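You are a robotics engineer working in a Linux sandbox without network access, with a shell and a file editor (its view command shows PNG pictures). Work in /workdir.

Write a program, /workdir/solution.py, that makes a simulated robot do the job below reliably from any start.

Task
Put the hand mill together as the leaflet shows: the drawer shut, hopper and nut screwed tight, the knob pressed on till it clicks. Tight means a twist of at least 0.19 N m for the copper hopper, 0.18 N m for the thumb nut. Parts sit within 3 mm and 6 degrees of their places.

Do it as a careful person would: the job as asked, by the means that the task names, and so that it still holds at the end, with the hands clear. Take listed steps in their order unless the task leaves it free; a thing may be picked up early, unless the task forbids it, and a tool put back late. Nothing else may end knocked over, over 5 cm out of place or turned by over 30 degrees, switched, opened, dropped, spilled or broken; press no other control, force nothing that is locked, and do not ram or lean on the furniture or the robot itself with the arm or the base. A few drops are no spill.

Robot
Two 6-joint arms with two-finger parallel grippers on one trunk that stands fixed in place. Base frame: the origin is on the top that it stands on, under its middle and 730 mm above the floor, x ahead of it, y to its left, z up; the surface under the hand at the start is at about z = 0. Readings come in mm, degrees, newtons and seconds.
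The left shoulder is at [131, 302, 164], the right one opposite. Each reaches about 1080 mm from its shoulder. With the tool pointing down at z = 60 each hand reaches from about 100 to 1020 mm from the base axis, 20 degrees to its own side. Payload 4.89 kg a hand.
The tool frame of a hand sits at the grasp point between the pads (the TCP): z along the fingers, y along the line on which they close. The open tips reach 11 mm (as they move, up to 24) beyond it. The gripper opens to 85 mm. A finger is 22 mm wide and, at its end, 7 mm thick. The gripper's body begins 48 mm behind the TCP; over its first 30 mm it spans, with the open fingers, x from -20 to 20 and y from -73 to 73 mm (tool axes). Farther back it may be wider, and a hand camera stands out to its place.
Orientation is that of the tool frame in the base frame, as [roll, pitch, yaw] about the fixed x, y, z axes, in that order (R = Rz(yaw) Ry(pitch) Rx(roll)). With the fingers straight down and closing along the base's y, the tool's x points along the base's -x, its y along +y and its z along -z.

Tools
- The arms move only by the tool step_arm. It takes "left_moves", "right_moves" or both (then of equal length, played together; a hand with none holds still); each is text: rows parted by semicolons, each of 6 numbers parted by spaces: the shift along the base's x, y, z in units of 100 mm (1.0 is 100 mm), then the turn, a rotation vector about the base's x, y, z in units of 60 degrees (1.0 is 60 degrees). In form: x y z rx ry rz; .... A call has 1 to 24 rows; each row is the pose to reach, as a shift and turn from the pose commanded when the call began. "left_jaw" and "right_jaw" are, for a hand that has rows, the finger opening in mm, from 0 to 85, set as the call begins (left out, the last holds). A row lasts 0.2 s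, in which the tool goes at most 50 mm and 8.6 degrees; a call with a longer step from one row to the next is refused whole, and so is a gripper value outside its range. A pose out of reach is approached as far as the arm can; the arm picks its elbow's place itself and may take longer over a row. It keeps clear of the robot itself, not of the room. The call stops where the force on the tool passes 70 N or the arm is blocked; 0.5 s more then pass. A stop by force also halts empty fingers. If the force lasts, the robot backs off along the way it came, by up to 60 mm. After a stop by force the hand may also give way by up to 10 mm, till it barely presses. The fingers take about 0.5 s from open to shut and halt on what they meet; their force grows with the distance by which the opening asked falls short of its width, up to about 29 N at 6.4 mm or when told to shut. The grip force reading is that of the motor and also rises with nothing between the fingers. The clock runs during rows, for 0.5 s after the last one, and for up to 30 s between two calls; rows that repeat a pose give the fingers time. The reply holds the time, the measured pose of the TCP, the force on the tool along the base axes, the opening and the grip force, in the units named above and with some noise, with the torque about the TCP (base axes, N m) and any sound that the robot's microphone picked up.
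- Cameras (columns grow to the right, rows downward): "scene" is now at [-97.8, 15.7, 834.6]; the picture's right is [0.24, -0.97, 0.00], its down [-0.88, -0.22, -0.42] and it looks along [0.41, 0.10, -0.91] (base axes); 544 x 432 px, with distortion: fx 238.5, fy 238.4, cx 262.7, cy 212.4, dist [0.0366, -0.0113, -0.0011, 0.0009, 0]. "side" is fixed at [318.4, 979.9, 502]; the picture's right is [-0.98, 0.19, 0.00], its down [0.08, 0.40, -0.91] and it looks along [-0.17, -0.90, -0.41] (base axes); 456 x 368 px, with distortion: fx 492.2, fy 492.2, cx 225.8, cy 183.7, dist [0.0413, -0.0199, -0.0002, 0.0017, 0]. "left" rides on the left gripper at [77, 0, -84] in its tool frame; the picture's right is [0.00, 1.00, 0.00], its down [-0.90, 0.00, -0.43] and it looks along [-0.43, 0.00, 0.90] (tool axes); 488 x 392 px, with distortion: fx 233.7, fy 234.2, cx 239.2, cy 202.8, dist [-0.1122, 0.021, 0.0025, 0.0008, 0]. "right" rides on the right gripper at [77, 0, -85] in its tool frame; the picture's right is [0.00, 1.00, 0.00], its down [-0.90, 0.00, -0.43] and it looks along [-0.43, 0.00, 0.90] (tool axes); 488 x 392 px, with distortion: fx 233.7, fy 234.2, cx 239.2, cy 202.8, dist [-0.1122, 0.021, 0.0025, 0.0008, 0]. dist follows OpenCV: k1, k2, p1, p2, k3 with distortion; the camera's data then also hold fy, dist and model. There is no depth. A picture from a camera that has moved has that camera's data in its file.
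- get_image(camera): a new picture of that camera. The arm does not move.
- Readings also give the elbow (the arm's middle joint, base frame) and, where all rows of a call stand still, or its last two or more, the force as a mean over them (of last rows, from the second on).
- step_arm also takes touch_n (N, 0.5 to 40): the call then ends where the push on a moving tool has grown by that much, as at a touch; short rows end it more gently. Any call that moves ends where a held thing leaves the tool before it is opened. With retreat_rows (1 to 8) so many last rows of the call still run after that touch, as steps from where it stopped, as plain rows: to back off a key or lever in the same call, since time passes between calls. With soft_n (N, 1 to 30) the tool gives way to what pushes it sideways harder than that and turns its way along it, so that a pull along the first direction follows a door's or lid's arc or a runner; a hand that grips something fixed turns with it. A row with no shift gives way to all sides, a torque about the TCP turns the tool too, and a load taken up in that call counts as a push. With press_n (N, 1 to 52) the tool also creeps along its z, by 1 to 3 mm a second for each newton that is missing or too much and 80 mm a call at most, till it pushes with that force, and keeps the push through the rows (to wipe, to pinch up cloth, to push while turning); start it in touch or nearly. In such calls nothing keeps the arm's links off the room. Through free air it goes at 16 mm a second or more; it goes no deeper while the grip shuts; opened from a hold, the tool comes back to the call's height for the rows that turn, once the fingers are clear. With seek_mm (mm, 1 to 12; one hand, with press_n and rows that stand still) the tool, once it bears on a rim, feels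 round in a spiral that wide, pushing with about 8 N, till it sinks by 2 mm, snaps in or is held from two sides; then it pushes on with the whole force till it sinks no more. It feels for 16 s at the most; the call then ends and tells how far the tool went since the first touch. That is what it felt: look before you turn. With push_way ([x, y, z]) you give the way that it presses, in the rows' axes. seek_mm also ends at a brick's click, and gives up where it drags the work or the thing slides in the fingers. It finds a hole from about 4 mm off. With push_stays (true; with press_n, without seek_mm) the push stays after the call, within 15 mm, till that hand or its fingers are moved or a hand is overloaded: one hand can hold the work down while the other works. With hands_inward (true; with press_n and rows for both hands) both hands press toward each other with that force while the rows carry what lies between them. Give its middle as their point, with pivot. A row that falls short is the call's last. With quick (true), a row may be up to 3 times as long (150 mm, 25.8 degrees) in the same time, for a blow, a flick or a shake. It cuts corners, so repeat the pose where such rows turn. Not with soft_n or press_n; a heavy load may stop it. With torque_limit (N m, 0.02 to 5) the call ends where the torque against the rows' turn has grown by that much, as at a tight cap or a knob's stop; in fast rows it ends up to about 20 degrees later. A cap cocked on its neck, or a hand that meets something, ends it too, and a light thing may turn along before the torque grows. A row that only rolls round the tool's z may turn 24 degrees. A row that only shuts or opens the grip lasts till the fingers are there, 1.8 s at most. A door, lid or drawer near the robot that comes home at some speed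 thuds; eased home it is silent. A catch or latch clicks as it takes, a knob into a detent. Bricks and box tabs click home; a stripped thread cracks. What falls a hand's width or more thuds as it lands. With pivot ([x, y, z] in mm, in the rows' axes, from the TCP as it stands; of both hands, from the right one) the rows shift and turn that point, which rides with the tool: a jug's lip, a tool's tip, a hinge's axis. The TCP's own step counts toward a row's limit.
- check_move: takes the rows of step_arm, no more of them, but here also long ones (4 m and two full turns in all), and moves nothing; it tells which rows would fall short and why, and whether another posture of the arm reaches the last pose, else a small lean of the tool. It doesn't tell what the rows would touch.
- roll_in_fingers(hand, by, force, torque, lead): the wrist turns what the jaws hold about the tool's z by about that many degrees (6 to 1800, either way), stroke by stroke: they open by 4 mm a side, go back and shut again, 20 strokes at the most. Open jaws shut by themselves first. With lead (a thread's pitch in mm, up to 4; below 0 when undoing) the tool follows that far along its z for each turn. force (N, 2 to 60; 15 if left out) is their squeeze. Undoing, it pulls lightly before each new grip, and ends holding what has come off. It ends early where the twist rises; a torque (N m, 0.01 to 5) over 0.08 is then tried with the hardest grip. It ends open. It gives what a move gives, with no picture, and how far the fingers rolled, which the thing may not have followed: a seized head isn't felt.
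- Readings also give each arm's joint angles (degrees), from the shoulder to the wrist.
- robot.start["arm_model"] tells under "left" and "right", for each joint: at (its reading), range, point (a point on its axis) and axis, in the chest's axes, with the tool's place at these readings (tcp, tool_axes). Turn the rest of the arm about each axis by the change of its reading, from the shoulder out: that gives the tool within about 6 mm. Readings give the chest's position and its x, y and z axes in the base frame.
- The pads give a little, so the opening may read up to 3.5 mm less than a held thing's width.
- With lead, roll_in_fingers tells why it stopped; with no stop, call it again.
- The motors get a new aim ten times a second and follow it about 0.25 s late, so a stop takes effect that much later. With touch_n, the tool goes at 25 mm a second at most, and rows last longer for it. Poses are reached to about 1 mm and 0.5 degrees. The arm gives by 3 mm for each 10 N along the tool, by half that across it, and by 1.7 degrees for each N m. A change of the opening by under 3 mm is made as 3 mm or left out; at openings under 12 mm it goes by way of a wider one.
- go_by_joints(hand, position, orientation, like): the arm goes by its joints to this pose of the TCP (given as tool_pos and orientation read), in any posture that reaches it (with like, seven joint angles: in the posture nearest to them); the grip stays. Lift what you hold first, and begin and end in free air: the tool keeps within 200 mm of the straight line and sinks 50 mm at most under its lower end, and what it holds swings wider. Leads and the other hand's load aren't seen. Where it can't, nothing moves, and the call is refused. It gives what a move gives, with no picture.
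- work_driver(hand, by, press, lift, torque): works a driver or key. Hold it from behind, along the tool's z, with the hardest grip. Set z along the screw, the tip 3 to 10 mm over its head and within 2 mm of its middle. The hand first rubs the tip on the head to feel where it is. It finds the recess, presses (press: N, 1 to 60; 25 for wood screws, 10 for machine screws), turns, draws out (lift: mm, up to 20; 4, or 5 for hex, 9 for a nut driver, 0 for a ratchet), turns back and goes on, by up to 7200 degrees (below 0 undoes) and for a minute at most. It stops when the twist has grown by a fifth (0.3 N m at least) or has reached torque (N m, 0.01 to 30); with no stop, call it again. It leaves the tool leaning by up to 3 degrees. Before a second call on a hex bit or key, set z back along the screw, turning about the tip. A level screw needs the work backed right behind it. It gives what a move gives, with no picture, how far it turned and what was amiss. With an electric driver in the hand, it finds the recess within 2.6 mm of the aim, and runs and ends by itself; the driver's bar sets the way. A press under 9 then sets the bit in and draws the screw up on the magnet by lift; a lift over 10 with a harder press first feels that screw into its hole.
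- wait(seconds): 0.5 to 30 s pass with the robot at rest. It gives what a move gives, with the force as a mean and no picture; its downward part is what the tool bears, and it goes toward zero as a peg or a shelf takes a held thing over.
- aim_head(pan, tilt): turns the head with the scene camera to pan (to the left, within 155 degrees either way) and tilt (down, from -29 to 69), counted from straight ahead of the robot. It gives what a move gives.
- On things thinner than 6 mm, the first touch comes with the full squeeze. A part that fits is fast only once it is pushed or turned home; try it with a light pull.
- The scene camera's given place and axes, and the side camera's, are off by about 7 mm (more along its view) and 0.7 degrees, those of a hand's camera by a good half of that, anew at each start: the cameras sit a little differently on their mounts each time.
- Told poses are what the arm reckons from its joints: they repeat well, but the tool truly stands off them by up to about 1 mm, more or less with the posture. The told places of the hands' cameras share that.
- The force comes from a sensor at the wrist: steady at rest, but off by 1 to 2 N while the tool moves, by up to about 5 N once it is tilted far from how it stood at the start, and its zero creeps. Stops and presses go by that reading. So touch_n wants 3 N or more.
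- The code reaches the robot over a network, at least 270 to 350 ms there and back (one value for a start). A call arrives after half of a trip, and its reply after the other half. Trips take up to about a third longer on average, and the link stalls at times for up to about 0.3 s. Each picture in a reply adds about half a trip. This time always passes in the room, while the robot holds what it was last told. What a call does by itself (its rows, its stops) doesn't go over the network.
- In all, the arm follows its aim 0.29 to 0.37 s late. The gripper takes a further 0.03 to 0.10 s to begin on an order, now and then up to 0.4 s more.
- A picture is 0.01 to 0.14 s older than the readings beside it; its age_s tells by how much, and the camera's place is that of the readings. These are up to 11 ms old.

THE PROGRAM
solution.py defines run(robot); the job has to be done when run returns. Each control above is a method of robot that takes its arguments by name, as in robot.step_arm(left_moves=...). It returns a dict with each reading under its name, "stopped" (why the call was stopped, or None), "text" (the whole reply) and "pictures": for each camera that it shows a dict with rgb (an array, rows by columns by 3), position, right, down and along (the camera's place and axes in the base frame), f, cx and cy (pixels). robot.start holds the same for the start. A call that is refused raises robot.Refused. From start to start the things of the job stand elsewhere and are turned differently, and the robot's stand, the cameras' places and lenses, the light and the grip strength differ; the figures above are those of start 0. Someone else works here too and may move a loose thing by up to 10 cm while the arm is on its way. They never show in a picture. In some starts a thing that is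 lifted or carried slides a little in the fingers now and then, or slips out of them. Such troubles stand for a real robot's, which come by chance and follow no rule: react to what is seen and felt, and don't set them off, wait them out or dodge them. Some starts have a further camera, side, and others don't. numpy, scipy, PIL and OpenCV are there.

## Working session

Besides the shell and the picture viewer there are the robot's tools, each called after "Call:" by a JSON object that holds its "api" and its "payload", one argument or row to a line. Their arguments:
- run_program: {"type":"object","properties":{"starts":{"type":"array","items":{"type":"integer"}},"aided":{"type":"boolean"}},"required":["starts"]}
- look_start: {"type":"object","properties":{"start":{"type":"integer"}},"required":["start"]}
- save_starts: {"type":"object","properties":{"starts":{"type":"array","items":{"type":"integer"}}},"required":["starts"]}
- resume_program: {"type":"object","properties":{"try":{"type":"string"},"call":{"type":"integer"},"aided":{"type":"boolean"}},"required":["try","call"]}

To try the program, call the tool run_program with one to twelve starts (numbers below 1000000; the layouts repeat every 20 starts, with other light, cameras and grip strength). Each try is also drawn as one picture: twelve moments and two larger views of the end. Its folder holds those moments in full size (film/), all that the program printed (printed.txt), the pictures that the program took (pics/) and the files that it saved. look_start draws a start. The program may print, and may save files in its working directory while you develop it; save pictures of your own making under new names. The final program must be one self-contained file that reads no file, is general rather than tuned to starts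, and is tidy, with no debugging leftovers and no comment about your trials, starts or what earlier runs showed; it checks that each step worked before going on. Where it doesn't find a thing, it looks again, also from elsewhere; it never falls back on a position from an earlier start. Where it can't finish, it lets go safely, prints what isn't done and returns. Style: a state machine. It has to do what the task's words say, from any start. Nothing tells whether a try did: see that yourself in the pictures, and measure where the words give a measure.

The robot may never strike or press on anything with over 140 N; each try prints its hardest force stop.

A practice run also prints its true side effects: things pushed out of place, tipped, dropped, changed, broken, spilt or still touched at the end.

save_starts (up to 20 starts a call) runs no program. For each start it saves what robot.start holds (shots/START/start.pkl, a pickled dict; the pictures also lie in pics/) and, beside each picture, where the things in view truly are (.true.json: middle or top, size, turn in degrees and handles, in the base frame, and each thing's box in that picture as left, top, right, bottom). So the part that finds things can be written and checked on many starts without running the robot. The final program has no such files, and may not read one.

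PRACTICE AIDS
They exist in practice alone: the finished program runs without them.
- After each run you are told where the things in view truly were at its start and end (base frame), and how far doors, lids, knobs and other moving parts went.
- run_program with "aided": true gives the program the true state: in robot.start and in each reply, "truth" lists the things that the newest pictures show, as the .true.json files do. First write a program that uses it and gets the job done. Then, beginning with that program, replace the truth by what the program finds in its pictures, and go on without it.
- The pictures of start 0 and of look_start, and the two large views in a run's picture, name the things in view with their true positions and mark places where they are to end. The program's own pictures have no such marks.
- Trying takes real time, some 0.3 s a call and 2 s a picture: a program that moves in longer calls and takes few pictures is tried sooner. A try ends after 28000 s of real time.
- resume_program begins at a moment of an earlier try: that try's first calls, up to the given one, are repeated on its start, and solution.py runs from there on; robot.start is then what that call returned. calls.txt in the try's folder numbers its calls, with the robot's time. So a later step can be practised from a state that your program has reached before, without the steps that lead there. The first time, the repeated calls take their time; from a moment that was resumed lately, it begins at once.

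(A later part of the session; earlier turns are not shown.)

```bash
cd /workdir; cat src/60_grasps.py
```

```text
# ======================================================================================
# Planning: how a part can be taken where it lies, and set down where it is wanted.
# ======================================================================================

@dataclass(frozen=True, eq=False)
class Grip:
    """The hand's pose in a part's frame; for a round part, but for a turn about its axis."""
    pose: np.ndarray
    width: float
    cost: float


@functools.cache
def grips(part, hold):
    """The grips in which the pads cover enough of a hold, and meet nothing wider.

    The pads reach by `bite` beyond the point that they take. A leaning hand may take it off their middle,
    so that their lower corners stay off the ground.
    """
    line, tip, found = np.linspace(Z * hold.span[0], Z * hold.span[1], 41), fingertip(hold.width), []
    length, yaws = hold.span[1] - hold.span[0], (0,) if part.round else (0, 180)
    centred = [(bite, 0) for bite in (12, 8, 4, 1, -2)]
    cornered = [(bite, side * off) for bite, off in ((7, 4), (3, 4), (6, 7), (3, 7)) for side in (-1, 1)]
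    pads = np.array(list(itertools.product(np.linspace(-1, 1, 7) * (7 if part.round else 12.5),
                                           np.array([-1, 1]) * (hold.width / 2 + 0.8),
                                           np.linspace(tip - PAD_LENGTH, tip, 14))))
    for (rank, height), yaw, lean in itertools.product(enumerate(hold.heights), yaws, range(-180, 180, 10)):
        for bite, off in centred + cornered * (lean % 90 != 0):
            pose = pointing(Z * height, yaw, lean) @ shift(off, 0, bite - tip)
            x, _, z = carry(inverse(pose), line).T
            share = min(((abs(x) < 9.5) & (z < tip) & (z > tip - PAD_LENGTH)).mean() * length / min(length, 18), 1)
            pose = hold.at @ pose
            if (share > 0.5 and part.model.gap(carry(pose, pads)).min() > 0
                    and distance(gripper(int(hold.width) + 12), pose, part.model, np.eye(4), reach=3) > 2):
                cost = 2 * rank + 15 * (1 - share) + 0.1 * (12 - bite) + 0.3 * abs(off)
                found.append(Grip(pose, hold.width, cost + 4 * (hold is not part.holds[0])))
    return found


@dataclass
class Goal:
    """Where a part is to go: its poses where it is let go, at the mouth of its fit, and in free air."""
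    path: list
    cost: float = 0.0
    spin: float = None   # its turn in the seat; None for a place on the table

    def steps(self):
        return sampled(self.path, 30)


@dataclass
class Taking:
    arm: Arm
    load: Load
    opening: float
    clear: np.ndarray    # the hand's poses: in free air before the grip,
    pose: np.ndarray     # at the grip,
    lifted: np.ndarray   # and in free air after it
    goal: Goal = None    # where the part can be brought in this grip
    aside: list = None   # all its goals on the table, if it is not bound for its seat


@dataclass
class Stance:
    """A stroke of an empty hand, and the pose in free air from which it begins."""
    arm: Arm
    stroke: list
    clear: np.ndarray
    choice: object = None


def slant_cost(poses, camera_down):
    """What it costs that hands are not upright, `camera_down` times as much if the camera sinks; may be infinite."""
    rise, sideways, down = np.clip(poses[:, 2, :3] * (1, 1, -1), -1, 1).T
    tilt, roll = np.degrees(np.arccos(down)), np.degrees(np.arcsin(abs(sideways)))
    cost = (tilt / 16 + (tilt / 25) ** 2) * np.where(rise > 0, 1, camera_down) + 0.3 * roll
    return np.where((tilt > 66) | (roll > 28), np.inf, cost)


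def first_found(results):
    """The first result that is not None; the later ones are not worked out."""
    return next(filter(None, results), None)


def without_spin(part, T, like):
    """A round part's pose, turned about its axis to agree with another."""
    return frame(place_of(T), T[:3, 2], like[:3, 0]) if part.round else T


def upward(T):
    """The ways in which a hand may lift its load, best first."""
    return Z, unit(Z - T[:3, 2]), -T[:3, 2]


def sampled(poses, step=12.0):
    """A path through these poses in short steps."""
    return [blend(A, B, share) for A, B in zip(poses, poses[1:])
            for share in np.linspace(0, 1, int(max(apart(A, B)) / step) + 2)[:-1]] + [poses[-1]]


def swept_hand(gap):
    """The space that a hand at this opening sweeps as it rolls."""
    hull = gripper(gap).hull
    levels = np.linspace(hull[:, 2].min(), hull[:, 2].max(), 17)
    radii = [np.hypot(*hull[abs(hull[:, 2] - z) < 8, :2].T).max() for z in levels]
    return Model(Lathe(BLACK, [(0, levels[0])] + list(zip(radii, levels)) + [(0, levels[-1])]))


class Planner:
    RELEASE = 14   # by how much the fingers open to let go
    NEARBY = 40    # a loose part as near as this to a hand's way may be what bars it
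    BERTH = 2.5    # the least distance of a hand from things that it has no business with

    def __init__(self, bench):
        self.bench, self.rig = bench, bench.rig
        self.near = set()   # the loose things that the hand has business with
        self.whim = 0.0     # how much chance adds to costs, so that what failed is next tried otherwise

    def vary(self):
        self.whim = min(self.whim + 1.5, 8)

    def cheapest_first(self, offers):
        """Sorts tuples that begin with a cost."""
        return sorted(offers, key=lambda offer: offer[0] + self.whim * self.rig.chance.random())

    def reachable(self, arm, T, whole=False, load=None):
        if any(max(apart(T, shunned)) < 15 for shunned in self.rig.shunned):
            return False
        posture = arm.linkage.posture(T)
        return posture is not None and self.rig.arm_room(arm, posture, self.rig.other(arm).waiting, whole, load)[0] >= 0

    def fits(self, model, T, margin, berth=-np.inf, among=None):
        """Whether a placed model keeps its distance from the table and from all things."""
        near = {'board', 'stand', *self.bench.seated, *self.near}
        for name in self.rig.things if among is None else among:
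            least = margin if name in near else max(margin, berth)
            if distance(model, T, *self.rig.things[name], reach=max(least, 0) + 0.1) < least:
                return False
        return carry(T, model.hull)[:, 2].min() >= margin

    def hand_fits(self, arm, T, gap, margin=1.2):
        return self.fits(gripper(round(gap)), T, margin, self.BERTH) and self.reachable(arm, T)

    def way_out(self, arm, T, gap, load=None, least=50.0, ways=None):
        """A pose in free air that a straight line from T leads to; None if there is none."""
        back, y, start = -T[:3, 2], T[:3, 1], arm.linkage.posture(T)
        for way in () if start is None else ways or (unit(back + 0.5 * (Z - y * y[2])), back, Z):
            for length in np.arange(10.0, 230.0, 12.0):
                pose = shift(way * length) @ T
                if (not self.hand_fits(arm, pose, gap, min(length / 10, 4))
                        or abs(arm.linkage.posture(pose) - start).max() > 60
                        or load and not self.fits(load.part.model, pose @ load.hold, -2.5)):
                    break
                if length >= least and self.reachable(arm, pose, whole=True, load=load):
                    return pose
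        return None

    def stroke_fits(self, arm, stroke, gap):
        postures = [arm.linkage.posture(T) for T in stroke]
        return (all(q is not None for q in postures) and abs(np.diff(postures, axis=0)).max(initial=0) < 40
                and all(self.hand_fits(arm, T, gap) for T in stroke))

    def stance(self, choices, gap, arms=None):
        """The easiest of these (cost, stroke, choice) for an empty hand at this opening; None if none goes."""
        offers = [(cost + max(strains), Stance(arm, stroke, None, choice))
                  for cost, stroke, choice in choices for arm in arms or self.rig.arms
                  for strains in [[arm.strain(T) for T in (stroke[0], stroke[-1])]] if None not in strains]
        for _, stance in self.cheapest_first(offers):
            arm, stroke = stance.arm, stance.stroke
            if self.stroke_fits(arm, stroke, gap) and self.way_out(arm, stroke[-1], gap) is not None:
                stance.clear = self.way_out(arm, stroke[0], gap, least=65)
                if stance.clear is not None:
                    return stance
        return None

    # ---- Goals ----

    def seat_goals(self, part, favourite=None):
        """A part's ways into its seat. Spins far from a favourite one cost more."""
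        if part.name == 'drawer':
            return [Goal(self.bench.entry(part), 0.0, 0.0)]
        best = favourite or 0.0
        costs = {'crank': lambda off: abs(wrapped(off)) / 3, 'knob': lambda off: abs(wrapped(off, 180)) / 15}
        return [Goal(self.bench.entry(part, best + off), costs.get(part.name, lambda off: 0)(off), best + off)
                for off in range(0, 360, 15)]

    def free_goals(self, part, rests, near, spared=()):
        """Ways to set a part down in these rests, at roomy places on the board, away from the `spared` spaces."""
        grid = [(x, y, BOARD_TOP) for x in range(-80, 81, 20) for y in range(-260, 261, 20)]
        places, drawer, model = carry(self.bench.pose('board'), grid), PARTS['drawer'], part.model
        taken = [placed for name, placed in self.rig.things.items() if name not in ('board', part.name)]
        taken += [(drawer.model, T) for T in self.bench.entry(drawer) if 'drawer' not in self.bench.seated]
        room = np.min([thing.gap(carry(inverse(T), places + Z * height)) - model.radius - margin
                       for spaces, margin in ((taken, 0), (spared, self.NEARBY))
                       for thing, T in spaces for height in (10, 40, 70)], axis=0)
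        worth = np.minimum(room, 75) - np.linalg.norm(places - near, axis=1) / 15 - 50 * (room < 12)
        worth[room < 12 - model.radius / 2] = -np.inf
        goals = []
        for rank in range(4):
            if np.isfinite(worth[best := worth.argmax()]):
                worth[np.linalg.norm(places - places[best], axis=1) < 70] = -np.inf
                for rest, yaw in itertools.product(rests, range(0, 360, 30)):
                    R = turn(Z * yaw) @ turn(rest)
                    T = shift(places[best] - np.r_[carry(R, model.middle)[:2], carry(R, model.hull)[:, 2].min()]) @ R
                    if room[best] > 12 or all(distance(model, T, *placed) > 12 for placed in taken):
                        goals.append(Goal([shift(0, 0, up) @ T for up in (0, 6, 40)], 2 * rank + 6 * (room[best] < 12)))
        return goals

    def any_goals(self, arm):
        """Ways to get a load out of the hand; if the fingers would meet the board first, they end a little over it."""
        part = arm.load.part
        goals = self.free_goals(part, part.rests[:2], place_of(arm.pose))
        for hover in (0, 4, 10, 18):
            raised = [Goal([shift(0, 0, hover) @ T for T in goal.path], goal.cost) for goal in goals]
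            if raised and self.placing(arm, arm.load, raised):
                return raised
        raise Hitch(f'there is no place to put the {part.name} down')

    # ---- Moves ----

    def ranked(self, arm, load, options, camera_down):
        """Of (cost, the part's poses, item), the first dozen items that a quick test doesn't rule out."""
        hands = np.array([poses for _, poses, _ in options]) @ inverse(load.hold)
        costs = [cost for cost, _, _ in options] + slant_cost(hands[:, 0], camera_down)
        hull = np.vstack([gripper(round(load.width + more)).hull[more % 3::23] for more in (0, 8)])
        points = carry_all(hands.reshape(-1, 4, 4), hull).reshape(len(options), -1, 3)
        free = np.isfinite(costs) & (points[..., 2].min(1) > 1)
        for name, (model, T) in self.rig.things.items():
            if name != load.part.name and free.any():
                free[free] = model.gap_within(carry(inverse(T), points[free]), 1).min(1) >= 1
        offers = [(costs[k] + strain, k) for k in np.flatnonzero(free)
                  if (strain := arm.strain(hands[k, 0])) is not None]
        return itertools.islice((options[k][2] for _, k in self.cheapest_first(offers)
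                                 if self.reachable(arm, hands[k, 0]) and self.reachable(arm, hands[k, -1])), 12)

    def taking(self, arm, load, P, berth):
        """How the hand gets round a part that lies at P, and lifts it; None if it can't."""
        part, T = load.part, P @ inverse(load.hold)
        width, without = load.width, {part.name: None}
        for opening in (width + 22, width + self.RELEASE, width + 8):
            if self.fits(gripper(round(opening)), T, 1.2, berth):
                with self.rig.supposing(**without):
                    closes = self.hand_fits(arm, T, width)
                    lifted = self.way_out(arm, T, width, load, ways=upward(T)) if closes else None
                clear = None if lifted is None else self.way_out(arm, T, opening, least=70)
                if clear is not None:
                    return Taking(arm, load, opening, clear, T, lifted)
        return None

    def giving(self, arm, load, goal):
        """The pose in free air from which the hand can bring its load to a goal and leave; None if none."""
        part, width = load.part, load.width
        stroke = sampled([T @ inverse(load.hold) for T in goal.path])
        with self.rig.supposing(**{part.name: None}):
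            loose = [name for name in self.rig.things if name not in ('board', 'stand', *self.bench.seated)]
            if not (self.stroke_fits(arm, stroke, width)
                    and all(self.fits(part.model, shift(0, 0, 3) @ T @ load.hold, 2.5, among=loose) for T in stroke)):
                return None
            clear = self.way_out(arm, stroke[-1], width, load, least=0, ways=upward(stroke[-1]))
        with self.rig.supposing(**{part.name: (part.model, goal.path[0])}):
            gap = width + self.RELEASE
            opens = clear is not None and self.hand_fits(arm, stroke[0], gap)
            return clear if opens and self.way_out(arm, stroke[0], gap) is not None else None

    def placing(self, arm, load, goals):
        """The cheapest goal to which the hand can bring its load, with the pose to begin from; None if none."""
        self.near = {load.part.name}
        for goal in self.ranked(arm, load, [(goal.cost, goal.steps, goal) for goal in goals], camera_down=2.0):
            clear = self.giving(arm, load, goal)
            if clear is not None:
                return goal, clear
        return None

    def least_slant(self, grip, poses, camera_down):
        """The least cost of a grip's slant among these poses of its part, where the fingertips are off the ground."""
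        hands = poses @ grip.pose
        tips = carry_all(hands, np.array([(x, y * (grip.width / 2 + 7), fingertip(grip.width))
                                          for x in (-11, 11) for y in (-1, 1)]))
        model, board = self.rig.things['board']
        free = np.minimum(tips[..., 2], model.gap(carry(inverse(board), tips))).min(1) > 1.2
        return np.where(free, slant_cost(hands, camera_down), np.inf).min()

    def move(self, part, goals):
        """The cheapest way to take a part such that it can be brought to one of the goals; None if none."""
        self.near = {part.name}
        P = without_spin(part, self.bench.pose(part.name), turn(Y * -89.9))   # so that grips on a lying part are level
        starts = np.array([P @ turn(Z * spin) for spin in range(0, 360 if part.round else 1, 15)])
        ends, aside = np.array([goal.path[0] for goal in goals]), goals[0].spin is None
        axial = [name for name in self.bench.seated if name in Bench.FIRM and not aside and not any(part.seat[:2])]
        offers, cramped = [], None
        for grip in (grip for hold in (part.holds if aside else part.holds[:1]) for grip in grips(part, hold)):
            cost = grip.cost + self.least_slant(grip, starts, 1.0)
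            if np.isfinite(cost) and np.isfinite(cost := cost + self.least_slant(grip, ends, 2.0)):
                offers += [(cost + max(P[1, 3] * arm.side + 50, 0) / 40, arm, grip) for arm in self.rig.arms]
        for cost, arm, grip in self.cheapest_first(offers):
            if cramped and cost > cramped[0] + 3:
                break
            if axial and not self.fits(gripper(round(grip.width)), ends[0] @ grip.pose, 1.2, among=axial):
                continue
            load = Load(part, inverse(grip.pose), grip.width)
            spins = list(self.ranked(arm, load, [(0, [S], S) for S in starts], camera_down=1.0))
            placing = spins and self.placing(arm, load, goals)
            if not placing:
                continue
            for berth in (6.0,) if cramped else (6.0, self.BERTH):
                taking = first_found(self.taking(arm, load, S, berth) for S in spins)
                if taking:
                    taking.goal, taking.aside = placing[0], goals if aside else None
                    if berth > self.BERTH:
                        return taking
                    cramped = cost, taking
        return cramped and cramped[1]

    def shift_aside(self, part, rests, spared=(), useful=lambda pose: True):
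        """Take a part to set it down in one of these rests, at a new pose that is `useful`; None if none goes."""
        def new(T):
            moved, turned = apart(without_spin(part, T, now), now, part.model.middle)
            return moved > 30 or turned > 15

        now = self.bench.pose(part.name)
        goals = self.free_goals(part, rests, self.bench.middle(part.name), spared)
        goals = [goal for goal in goals if new(goal.path[0])]
        while goals and (taking := self.move(part, goals)):
            T = taking.goal.path[0]
            if useful(T):
                taking.goal.cost -= 20
                return taking
            goals = [goal for goal in goals if apart(without_spin(part, goal.path[0], T), T)[1] > 20]
        return None

    def advance(self, part, favourite, foresight):
        """Take a part for its seat, or else to set it down otherwise: with `foresight`, so that it can be seated."""
        def ready(T):
            with self.rig.supposing(**{part.name: (part.model, T)}):
                return self.move(part, self.seat_goals(part, favourite))

        turned = (part.rests[1], -part.rests[1]) if part.round else part.rests[1:2]
        if not foresight:
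            self.vary()
            return self.shift_aside(part, part.rests[:1]) or self.shift_aside(part, turned)
        T = self.bench.pose(part.name)
        askew = part.blind and not self.bench.ground.bears_flat(part, T)   # its tilt is then not known well enough
        return (None if askew else ready(T)) or first_found(
            self.shift_aside(part, rests, useful=ready) for rests in (part.rests[:1], turned))

    def clear_away(self, loose, space, margin):
        """Take one of the loose parts that lie within a margin of a space, the nearest first, to set it aside."""
        gaps = {part: min(distance(*placed, *self.rig.things[part.name], reach=margin) for placed in space)
                for part in loose}
        nearest = sorted((part for part in loose if gaps[part] < margin), key=gaps.get)
        return first_found(self.shift_aside(part, part.rests[:1], space) for part in nearest)

    def next_move(self, part, favourite=None):
        """The next move that brings a part nearer to its seat, be it to clear its way; None if there is none."""
        loose = [other for other in PARTS.values()
                 if other is not part and other.name in self.rig.things and other.name not in self.bench.seated]
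        path = [(part.model, T) for T in sampled(self.bench.entry(part), 25)]

        def moves():
            yield self.clear_away(loose, path, 4)
            for foresight in (True, False):
                yield self.advance(part, favourite, foresight)
                with self.rig.supposing(**{other.name: None for other in loose}):
                    wish = self.advance(part, favourite, foresight)
                if wish:
                    hands = [(gripper(85), T) for T in (wish.pose, wish.clear, wish.lifted)]
                    yield self.clear_away(loose, path + hands, self.NEARBY)

        return first_found(moves())

    def nudging(self, part):
        """A stance to work a part toward more room with closed fingers, pushed from behind or dragged by its top."""
        model, P, self.near = part.model, self.bench.pose(part.name), {part.name}
        hull, middle = carry(P, model.hull), self.bench.middle(part.name)
        top, offers = hull[hull[:, 2] > hull[:, 2].max() - 1].mean(0) - 2 * Z, []

        def worth(place):
            room = min(thing.gap(carry(inverse(T), [place + 50 * Z]))[0] for thing, T in self.rig.things.values())
            return min(room, 50) - norm(place - self.bench.middle('board')) / 15

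        def stance(way, length):
            behind, strokes = middle - way * ((middle - hull) @ way).max(), []
            places = (0, behind - 14 * way), (1, behind - 24 * way), (4, top)
            for (cost, place), aside, lean, roll in itertools.product(places, (0, -9, 9), (0, 20, 35, 50), range(4)):
                T = pointing(place + aside * np.cross(Z, way), bearing(-way), -lean) @ turn(Z * 90 * roll)
                stroke = sampled([shift(by + T[:3, 2] * -fingertip(0)) @ T for by in (12 * Z, 0, length * way)], 13)
                if distance(gripper(0), stroke[0], model, P, reach=3) > 2:
                    strokes.append((cost + abs(aside) / 3 + lean / 15, stroke, (length * way, place is top)))
            return self.stance(strokes, 0)

        with self.rig.supposing(**{part.name: None}):
            for way in map(heading, range(0, 360, 30)):
                length = max(itertools.takewhile(lambda by: self.fits(model, shift(way * by + 2 * Z) @ P, -0.5),
                                                 range(6, 61, 6)), default=0)
                if (gain := worth(middle + way * length) - worth(middle)) > 1:
                    offers.append((-gain / 4, way, length))
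            return first_found(stance(way, length) for _, way, length in self.cheapest_first(offers))

    # ---- Work with empty hands; strokes are planned on the mill as it stands ----

    def upright_over(self, place, gap, yaws=range(0, 360, 15), arms=None):
        """A stance with the fingers straight down and their tips at a place."""
        return self.stance([(0, [pointing(place + Z * fingertip(gap), yaw)], yaw) for yaw in yaws], gap, arms)

    def fork(self, direction, radius, lean, side):
        """The hand's pose with its fingers on both sides of the crank's arm, leaning outward."""
        out = heading(direction)
        pose = frame(out * radius + Z * 151, -out * np.sin(np.radians(lean)) - Z * np.cos(np.radians(lean)), out * side)
        return self.bench.pose('stand') @ pose @ shift(0, 0, 7 - fingertip(14))

    def holding(self, direction):
        """Stances to hold the crank still with one hand while the other rolls the nut; None if there are none."""
        nut, rig = PARTS['nut'], self.rig
        place, gap = place_of(self.bench.entry(nut)[0]) + 2.5 * Z, nut.width + 10
        sweep = {'sweep': (swept_hand(gap), pointing(place + Z * (fingertip(gap) - 3)))}
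        for lean, holder in itertools.product((60, 68, 54), rig.nearer_first(place + 200 * self.outward(direction))):
            pose, roller = self.fork(direction, 58, lean, -1), rig.other(holder)
            with rig.supposing(crank=None):
                hold = self.stance([(0, [pose], lean)], 34, [holder])
            if hold and distance(gripper(18), pose, *sweep['sweep']) > 9:
                with holder.stationed(pose), rig.supposing(holder=(gripper(18), pose), nut=None):
                    roll = self.upright_over(place, gap, arms=[roller])
                if roll:
                    return hold, roll
        return None

    def outward(self, direction):
        return self.bench.pose('stand')[:3, :3] @ heading(direction)

    def direction_to_hold(self):
        """A direction of the crank, in the stand's frame, in which it can be held even if it is a little off."""
        yaw = bearing(self.bench.pose('stand')[:3, 0])
        for slack, wanted in itertools.product((8, 0), (60, -60, 75, -75, 45, -45, 90, -90, 30, -30, 110, -110, 0)):
            if all(self.holding(wanted - yaw + off) for off in {-slack, slack}):
                return wanted - yaw
        return None
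```

```bash
cd /workdir; cat src/50_motion.py; cat dev/dry.py | head -80; cat dev/late.py; cat go
```

```text
# ======================================================================================
# Motion: the arms, the room that they have, and the paths that they take.
# ======================================================================================

JOINT_WEIGHTS = np.array([1, 1, 0.8, 0.5, 0.5, 0.3])
OUT_OF_REACH = 'out of reach'


class Hitch(Exception):
    """A step did not go as planned."""


@dataclass
class Load:
    """A part in a hand, with its pose in the tool frame and its width between the pads."""
    part: Part
    hold: np.ndarray
    width: float


class Arm:
    """An arm with its hand: readings, the camera's mount and colour cast, the load, and moves along given poses."""

    def __init__(self, rig, name, side):
        self.rig, self.name, self.side = rig, name, side
        start = rig.robot.start
        chest = frame(start['chest position'], start['chest axes'][2], start['chest axes'][0])
        self.linkage = Linkage(start['arm_model'][name], chest, side)
        self.mount, self.cast = np.eye(4), 0.0
        self.load = None
        self.home = shift(420, -350 * side, 420) @ turn(180 * Y)
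        self.waiting = self.linkage.posture(self.home)   # where it is counted on to be while the other arm works

    def reading(self, key):
        return np.array(self.rig.readings[f'{self.name}_{key}'], float)

    @property
    def pose(self):
        T = shift(self.reading('tool_pos'))
        T[:3, :3] = Rotation.from_euler('xyz', self.reading('orientation'), degrees=True).as_matrix()
        return T

    @property
    def posture(self):
        return self.reading('joint angles')[[0, 1, 3, 4, 5, 6]]

    @property
    def gap(self):
        return float(np.clip(self.reading('finger_gap'), 0, 85))

    def rows(self, poses):
        here = self.pose
        return ';'.join(' '.join(f'{v:.5f}' for v in np.r_[(place_of(T) - place_of(here)) / 100,
                                                          turn_vector(T @ inverse(here)) / 60]) for T in poses)

    def follow(self, poses, jaw=None, **options):
        """Go through poses that lie a row apart; returns why the arm stopped early, or None."""
        if jaw is not None:
            options[f'{self.name}_jaw'] = float(np.clip(jaw, 0, 85))
        for first in range(0, len(poses), 20):
            rows = {f'{self.name}_moves': self.rows(poses[first:first + 20])}
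            reply = self.rig.call('step_arm', **rows, **options)
            if self.load and ('left the tool' in reply['text'] or self.gap < self.load.width - 6):
                load, self.load = self.load, None
                self.rig.last_seen[load.part] = place_of(self.pose)
                self.stay(2, jaw=load.width + 8)
                raise Hitch(f'the {load.part.name} slipped out of the fingers')
            if reply['stopped'] or OUT_OF_REACH in reply['text']:
                return reply['stopped'] or OUT_OF_REACH
        return None

    def line(self, T, pace=25.0, **options):
        """Go straight to a pose, by about `pace` mm a row."""
        here = self.pose
        count = max(norm(place_of(T) - place_of(here)) / pace, norm(turn_vector(T @ inverse(here))) / 6, 1)
        count = int(np.ceil(count))
        return self.follow([blend(here, T, (k + 1) / count) for k in range(count)], **options)

    def stay(self, rows=3, **options):
        return self.follow([self.pose] * rows, **options)

    def settle(self, T):
        """Go straight to a pose and take out what the arm misses it by."""
        for _ in range(3):
            stop = self.line(T, 10)
            if stop or norm(place_of(T) - place_of(self.pose)) < 0.25:
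                break
        return stop

    def manages(self, poses):
        """Whether the robot itself reckons that the hand can go through these poses."""
        return 'fall short' not in self.rig.call('check_move', **{f'{self.name}_moves': self.rows(poses)})['text']

    def strain(self, T):
        """How awkward a pose is for this arm; None if it is out of reach."""
        posture = self.linkage.posture(T)
        if posture is None:
            return None
        _, _, elbow, _, bend, roll = posture
        return ((roll / 110) ** 2 + ((bend - 90) / 35) ** 2 + max(elbow - 140, 35 - elbow, 0) / 8
                + max(T[1, 3] * self.side + 50, 0) / 80)

    @contextlib.contextmanager
    def stationed(self, T):
        """Count on this arm for a while to wait at a pose."""
        usual, self.waiting = self.waiting, self.linkage.posture(T)
        try:
            yield
        finally:
            self.waiting = usual

    def look(self):
        picture = self.rig.call('get_image', camera=self.name)['pictures'][self.name]
        return View(picture, self.pose, self.mount, self.screens(), self.cast)

    def screens(self):
        """What of the robot can stand in this hand's sight."""
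        found = []
        for arm in self.rig.arms:
            links = arm.linkage
            far = links.owner < (5 if arm is self else 8)
            found += [(gripper(round(arm.gap)), arm.pose),
                      (Balls(links.balls(arm.posture)[0][0, far], links.radii[far] + 5), np.eye(4))]
        return found


class Rig:
    """The robot, and what is known to stand around it."""

    MARGIN = 10.0   # between the arms and things
    SAG = 15.0      # more than that under a load, which may slide down in the fingers

    def __init__(self, robot):
        self.robot, self.readings, self.reply = robot, dict(robot.start), robot.start
        self.arms = [Arm(self, 'left', -1), Arm(self, 'right', 1)]
        self.things = {'pole': (POLE, np.eye(4))}
        self.things.update({f'{arm.name} foot': (FOOT, shift(arm.linkage.base * (1, 1, 0))) for arm in self.arms})
        self.bounds = np.array([(-1000.0, -600.0, 0.0), (650.0, 600.0, 1100.0)])
        self.leeway = 0.0     # by how much a stroke among things may cut into the robot's margins to itself
        self.shunned = []     # poses of a hand at which the robot has lately shied from itself
        self.chance = np.random.default_rng(0)
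        self.heard = []
        self.last_seen = {}   # per part, where it was last known to be

    def call(self, control, **arguments):
        try:
            self.reply = getattr(self.robot, control)(**arguments)
        except self.robot.Refused as refusal:
            raise Hitch(f'{control} was refused: {refusal}')
        self.readings.update(self.reply)
        self.heard += [line for line in self.reply['text'].splitlines() if line.startswith('heard')]
        return self.reply

    @contextlib.contextmanager
    def supposing(self, **changes):
        """Reckon for a while with things placed otherwise; None leaves a thing out."""
        real = self.things
        self.things = {name: placed for name, placed in {**real, **changes}.items() if placed}
        try:
            yield
        finally:
            self.things = real

    def other(self, arm):
        return self.arms[arm is self.arms[0]]

    def nearer_first(self, place):
        return sorted(self.arms, key=lambda arm: place[1] * arm.side)

    def make_way(self, place):
        """Help the hands to a place: margins shrink, and every other time an arm that overhangs it waits swung back."""
        for arm in self.arms:
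            usual = arm.linkage.posture(arm.home)
            swing = norm((place - arm.linkage.base)[:2]) < 260 and np.allclose(arm.waiting, usual)
            arm.waiting = usual + swing * np.array([50, 0, -35, -35, 0, 0])
        self.leeway = min(self.leeway + 4, 16)

    def at_ease(self):
        """Return to the usual margins and waiting places."""
        self.leeway, self.shunned = 0, []
        for arm in self.arms:
            arm.waiting = arm.linkage.posture(arm.home)

    def employ(self, arm):
        """Have the other arm wait where it is counted on to be."""
        other = self.other(arm)
        if abs(other.posture - other.waiting).max() > 5:
            self.travel(other, other.linkage.poses(other.waiting)[0])

    def arm_room(self, arm, postures, partner=None, whole=True, load=None):
        """For each posture, by how much the arm stays outside all margins.

        `partner` is the other arm's posture. Unless `whole`, hand and load are left to closer checks.
        """
        links, other, load = arm.linkage, self.other(arm), load or arm.load
        balls, poses = links.balls(postures)
        others = other.linkage.balls(other.posture if partner is None else partner)[0]
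        room = np.minimum(links.own_room(balls), links.mutual_room(balls, others, whole)) + self.leeway * (not whole)
        moving = (links.owner >= 2) & ((links.owner < 8) | whole)
        balls, radii = balls[:, moving], links.radii[moving]
        if whole and load:
            hull = load.part.model.hull
            points = carry_all(poses, carry(load.hold, hull[::len(hull) // 40 + 1]))
            balls = np.hstack([balls, points, points - self.SAG * Z])
            radii = np.r_[radii, np.full(2 * points.shape[1], 4.0)]
        gaps = np.minimum(balls - self.bounds[0], self.bounds[1] - balls).min(-1)
        for model, T in self.things.values():
            gaps = np.minimum(gaps, model.gap_within(carry(inverse(T), balls), 100))
        return np.minimum(room, (gaps - radii).min(1) - self.MARGIN)

    def route(self, arm, goal, caution=0.0):
        """Postures from the present one to the goal, between which the joints can move evenly."""
        links, ends = arm.linkage, np.array([arm.posture, goal])
        rooms = np.minimum(self.arm_room(arm, ends), caution) - 2

        def advance(a, b):
            """The last free posture on the way from a to b. Only near the ends may it have as little room as they."""
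            line = between(a, b, 1.0)
            least = [np.interp(np.linalg.norm((line - end) * JOINT_WEIGHTS, axis=1), (4, 20), (room, caution - 2))
                     for end, room in zip(ends, rooms)]
            free = self.arm_room(arm, line) >= np.minimum(*least)
            free &= (abs(line[:, 4] - 90) < 72) & (line[:, 2] > 12)
            return b if free.all() else line[max(free.argmin() - 3, 0)]

        def grow(tree, aim):
            """Trees are lists of branches, each of which runs from the root to a tip."""
            branch = min(tree, key=lambda branch: norm((branch[-1] - aim) * JOINT_WEIGHTS))
            tree.append(branch + [advance(branch[-1], aim)])
            return tree[-1]

        if rooms[1] < -4:
            return None
        raised = [links.posture(shift(0, 0, up) @ T) for up in (60, 130, 220) for T in links.poses(ends)]
        aims = [goal] + [q for q in raised if q is not None]
        trees = [[[end]] for end in ends]
        for attempt in range(400):
            aim = aims[attempt] if attempt < len(aims) else np.clip(
                aims[self.chance.integers(len(aims))] + self.chance.normal(size=6) * 16 / JOINT_WEIGHTS,
                links.limits[:, 0] + 5, links.limits[:, 1] - 5)
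            side = attempt // 2 % 2 if attempt >= len(aims) else max(attempt - 1, 0) % 2
            first = grow(trees[side], aim)
            second = grow(trees[1 - side], first[-1])
            if second[-1] is first[-1]:
                path = first + second[-2::-1]
                return shortened(path[::-1] if side else path, lambda a, b: advance(a, b) is b)
        return None

    def gets_to(self, arm, T, jaw=None):
        """Take the hand through free air to a pose; returns False if there is no way.

        Where the robot shies from itself, the hand goes back a little, and a way with wider margins is tried.
        """
        goal = arm.linkage.posture(T)
        for caution in () if goal is None else (0, 15, 35):
            path = self.route(arm, goal, caution)
            if path is None:
                break
            poses = [arm.pose] + paced(arm.linkage, path, 30 if arm.load else 38) + [T]
            stop = arm.follow(poses[1:], jaw)
            if stop is None:
                return True
            reached = np.argmin([apart(pose, arm.pose)[0] + 5 * apart(pose, arm.pose)[1] for pose in poses])
            for pose in poses[max(reached - 2, 0):reached + 1][::-1]:
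                arm.line(pose)
            if stop != OUT_OF_REACH:
                raise Hitch(f'the {arm.name} arm was stopped on its way: {stop}')
        return False

    def travel(self, arm, T, jaw=None):
        if not self.gets_to(arm, T, jaw):
            raise Hitch(f'the {arm.name} arm finds no way')


def paced(linkage, path, pace):
    """The hand's poses along a path of postures, a row apart."""
    poses = linkage.poses(np.vstack([between(a, b, 0.2) for a, b in zip(path, path[1:])]))
    turns = Rotation.from_matrix(poses[1:, :3, :3] @ poses[:-1, :3, :3].transpose(0, 2, 1)).magnitude()
    steps = np.maximum(np.linalg.norm(np.diff(poses[:, :3, 3], axis=0), axis=1) / pace, np.degrees(turns) / 6.5)
    return list(poses[np.searchsorted(np.cumsum(steps), np.linspace(0, steps.sum(), int(steps.sum()) + 2)[1:-1])])


def between(a, b, step):
    return np.linspace(a, b, int(abs((b - a) * JOINT_WEIGHTS).max() / step) + 2)


def shortened(path, joins):
    """Cut the corners of a path wherever `joins` allows the direct way."""
    for _ in range(2):
        points = [q for a, b in zip(path, path[1:]) for q in np.linspace(a, b, 5)[:-1]] + [path[-1]]
        path, at = [points[0]], 0
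        while at < len(points) - 1:
            at = next((k for k in range(len(points) - 1, at + 1, -1) if joins(points[at], points[k])), at + 1)
            path.append(points[at])
        path.reverse()
    return path
from fake import *
SC={}
for f in sorted(glob.glob('/workdir/dev/scenes*.pkl')): SC.update(pickle.load(open(f,'rb')))
def scene(s):
    job=Job(Fake(9)); rig,b=job.rig,job.bench; d=SC[s]
    for a in rig.arms: put(a,a.home)
    rig.things.update(board=(BOARD,d['board']),stand=(STAND,d['stand']))
    for k,T in enumerate(d['leaflets']): rig.things[f'leaflet {k}']=(EASEL,T)
    x,y,_=place_of(d['board']); rig.bounds[:,1],rig.bounds[1,0]=(y-640,y+690),x+365
    b.map_ground()
    for n,p in PARTS.items(): b.note(p,d[n])
    return job
def lean(T): return round(angle_between(T[:3,2],-Z)*(1 if T[2,0]>0 else -1))
def dry(s):
    job=scene(s); rig,b,pl,h=job.rig,job.bench,job.planner,job.hands; row=[]
    def begin(plan,gap,*parts):
        st=plan(None); row.append('[%s]'%(st and st.arm.name[0])); raise Hitch('x')
    h.begin=begin
    def attempt(f,*a):
        try: f(*a)
        except Hitch: pass
    for n,p in PARTS.items():
        t0=time.time(); fav=pl.direction_to_hold() if n=='crank' else None
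        if n=='crank': row.append('dir %s'%(fav and round(wrapped(fav+bearing(b.pose('stand')[:3,0])))))
        for k in range(5):
            tk=pl.next_move(p,fav)
            while tk is None and rig.leeway<16: rig.leeway+=4; row.append('LEEWAY'); tk=pl.next_move(p,fav)
            if tk is None: row.append(n+' FAILED'); b.note(p,b.seat(p),seated=True); break
            q=tk.load.part; b.forget(q)
            goal,clear=pl.placing(tk.arm,tk.load,tk.aside or pl.seat_goals(q,fav))
            b.note(q,goal.path[0] if tk.aside else b.seat(q,goal.spin),seated=not tk.aside)
            row.append('%s%s %s %d>%d'%(q.name[:3],'(aside)' if tk.aside else '',tk.arm.name[0],lean(tk.pose),lean(goal.path[0]@inverse(tk.load.hold))))
            if not tk.aside: break
        rig.leeway=0
        if n=='drawer': b.note(p,b.entry(p)[0],seated=True); attempt(h.push_drawer,8); b.note(p,b.seat(p),seated=True)
        if n=='hopper': attempt(h.screw,p,16,2,.26)
        if n=='nut':
            attempt(h.tighten_nut,.25); attempt(h.turn_crank,0); b.note(PARTS['crank'],b.seat(PARTS['crank']),seated=True)
        if n=='knob': attempt(h.press_knob)
        if time.time()-t0>6: row[-1]+=' t%.0f'%(time.time()-t0)
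    print(s,'|'.join(row),flush=True)
if __name__=='__main__':
    t0=time.time(); print({n:[len(grips(p,h)) for h in p.holds] for n,p in PARTS.items()},'t%.0f'%(time.time()-t0))
    for s in sys.argv[1:] or SC: dry(s)
# harness: go on from a survey's state as if all parts up to the knob were in
_load_state=load_state
def load_state(path):
    job=_load_state(path); b=job.bench; brush=PARTS['brush']
    for n,p in PARTS.items():
        if n!='brush': b.note(p,b.seat(p),seated=True)
    if '141' in path:
        b.forget(brush); job.rig.last_seen[brush]=np.array([280.,-300,100]); job.steps=[(State.CHECK,'brush'),(State.INSPECT,None)]
    else:
        b.note(brush,b.seat(brush),seated=True); job.steps=[(State.INSPECT,None)]
    return job
#!/bin/bash
# go [RUN/START N [stop-expr]] : build with the spy, optionally resuming a saved state
cd /workdir; : > /tmp/res.py
if [ -n "$1" ] && [ "$1" != - ]; then echo "RESUME='/workdir/runs/0${1/\//_start}/state_$2.pkl'" > /tmp/res.py; cat /tmp/res.py; fi
if [ -n "$3" ]; then echo "STOP=lambda job: $3" >> /tmp/res.py; fi
python3 dev/build.py dev/spy.py /tmp/res.py $EXTRA
```

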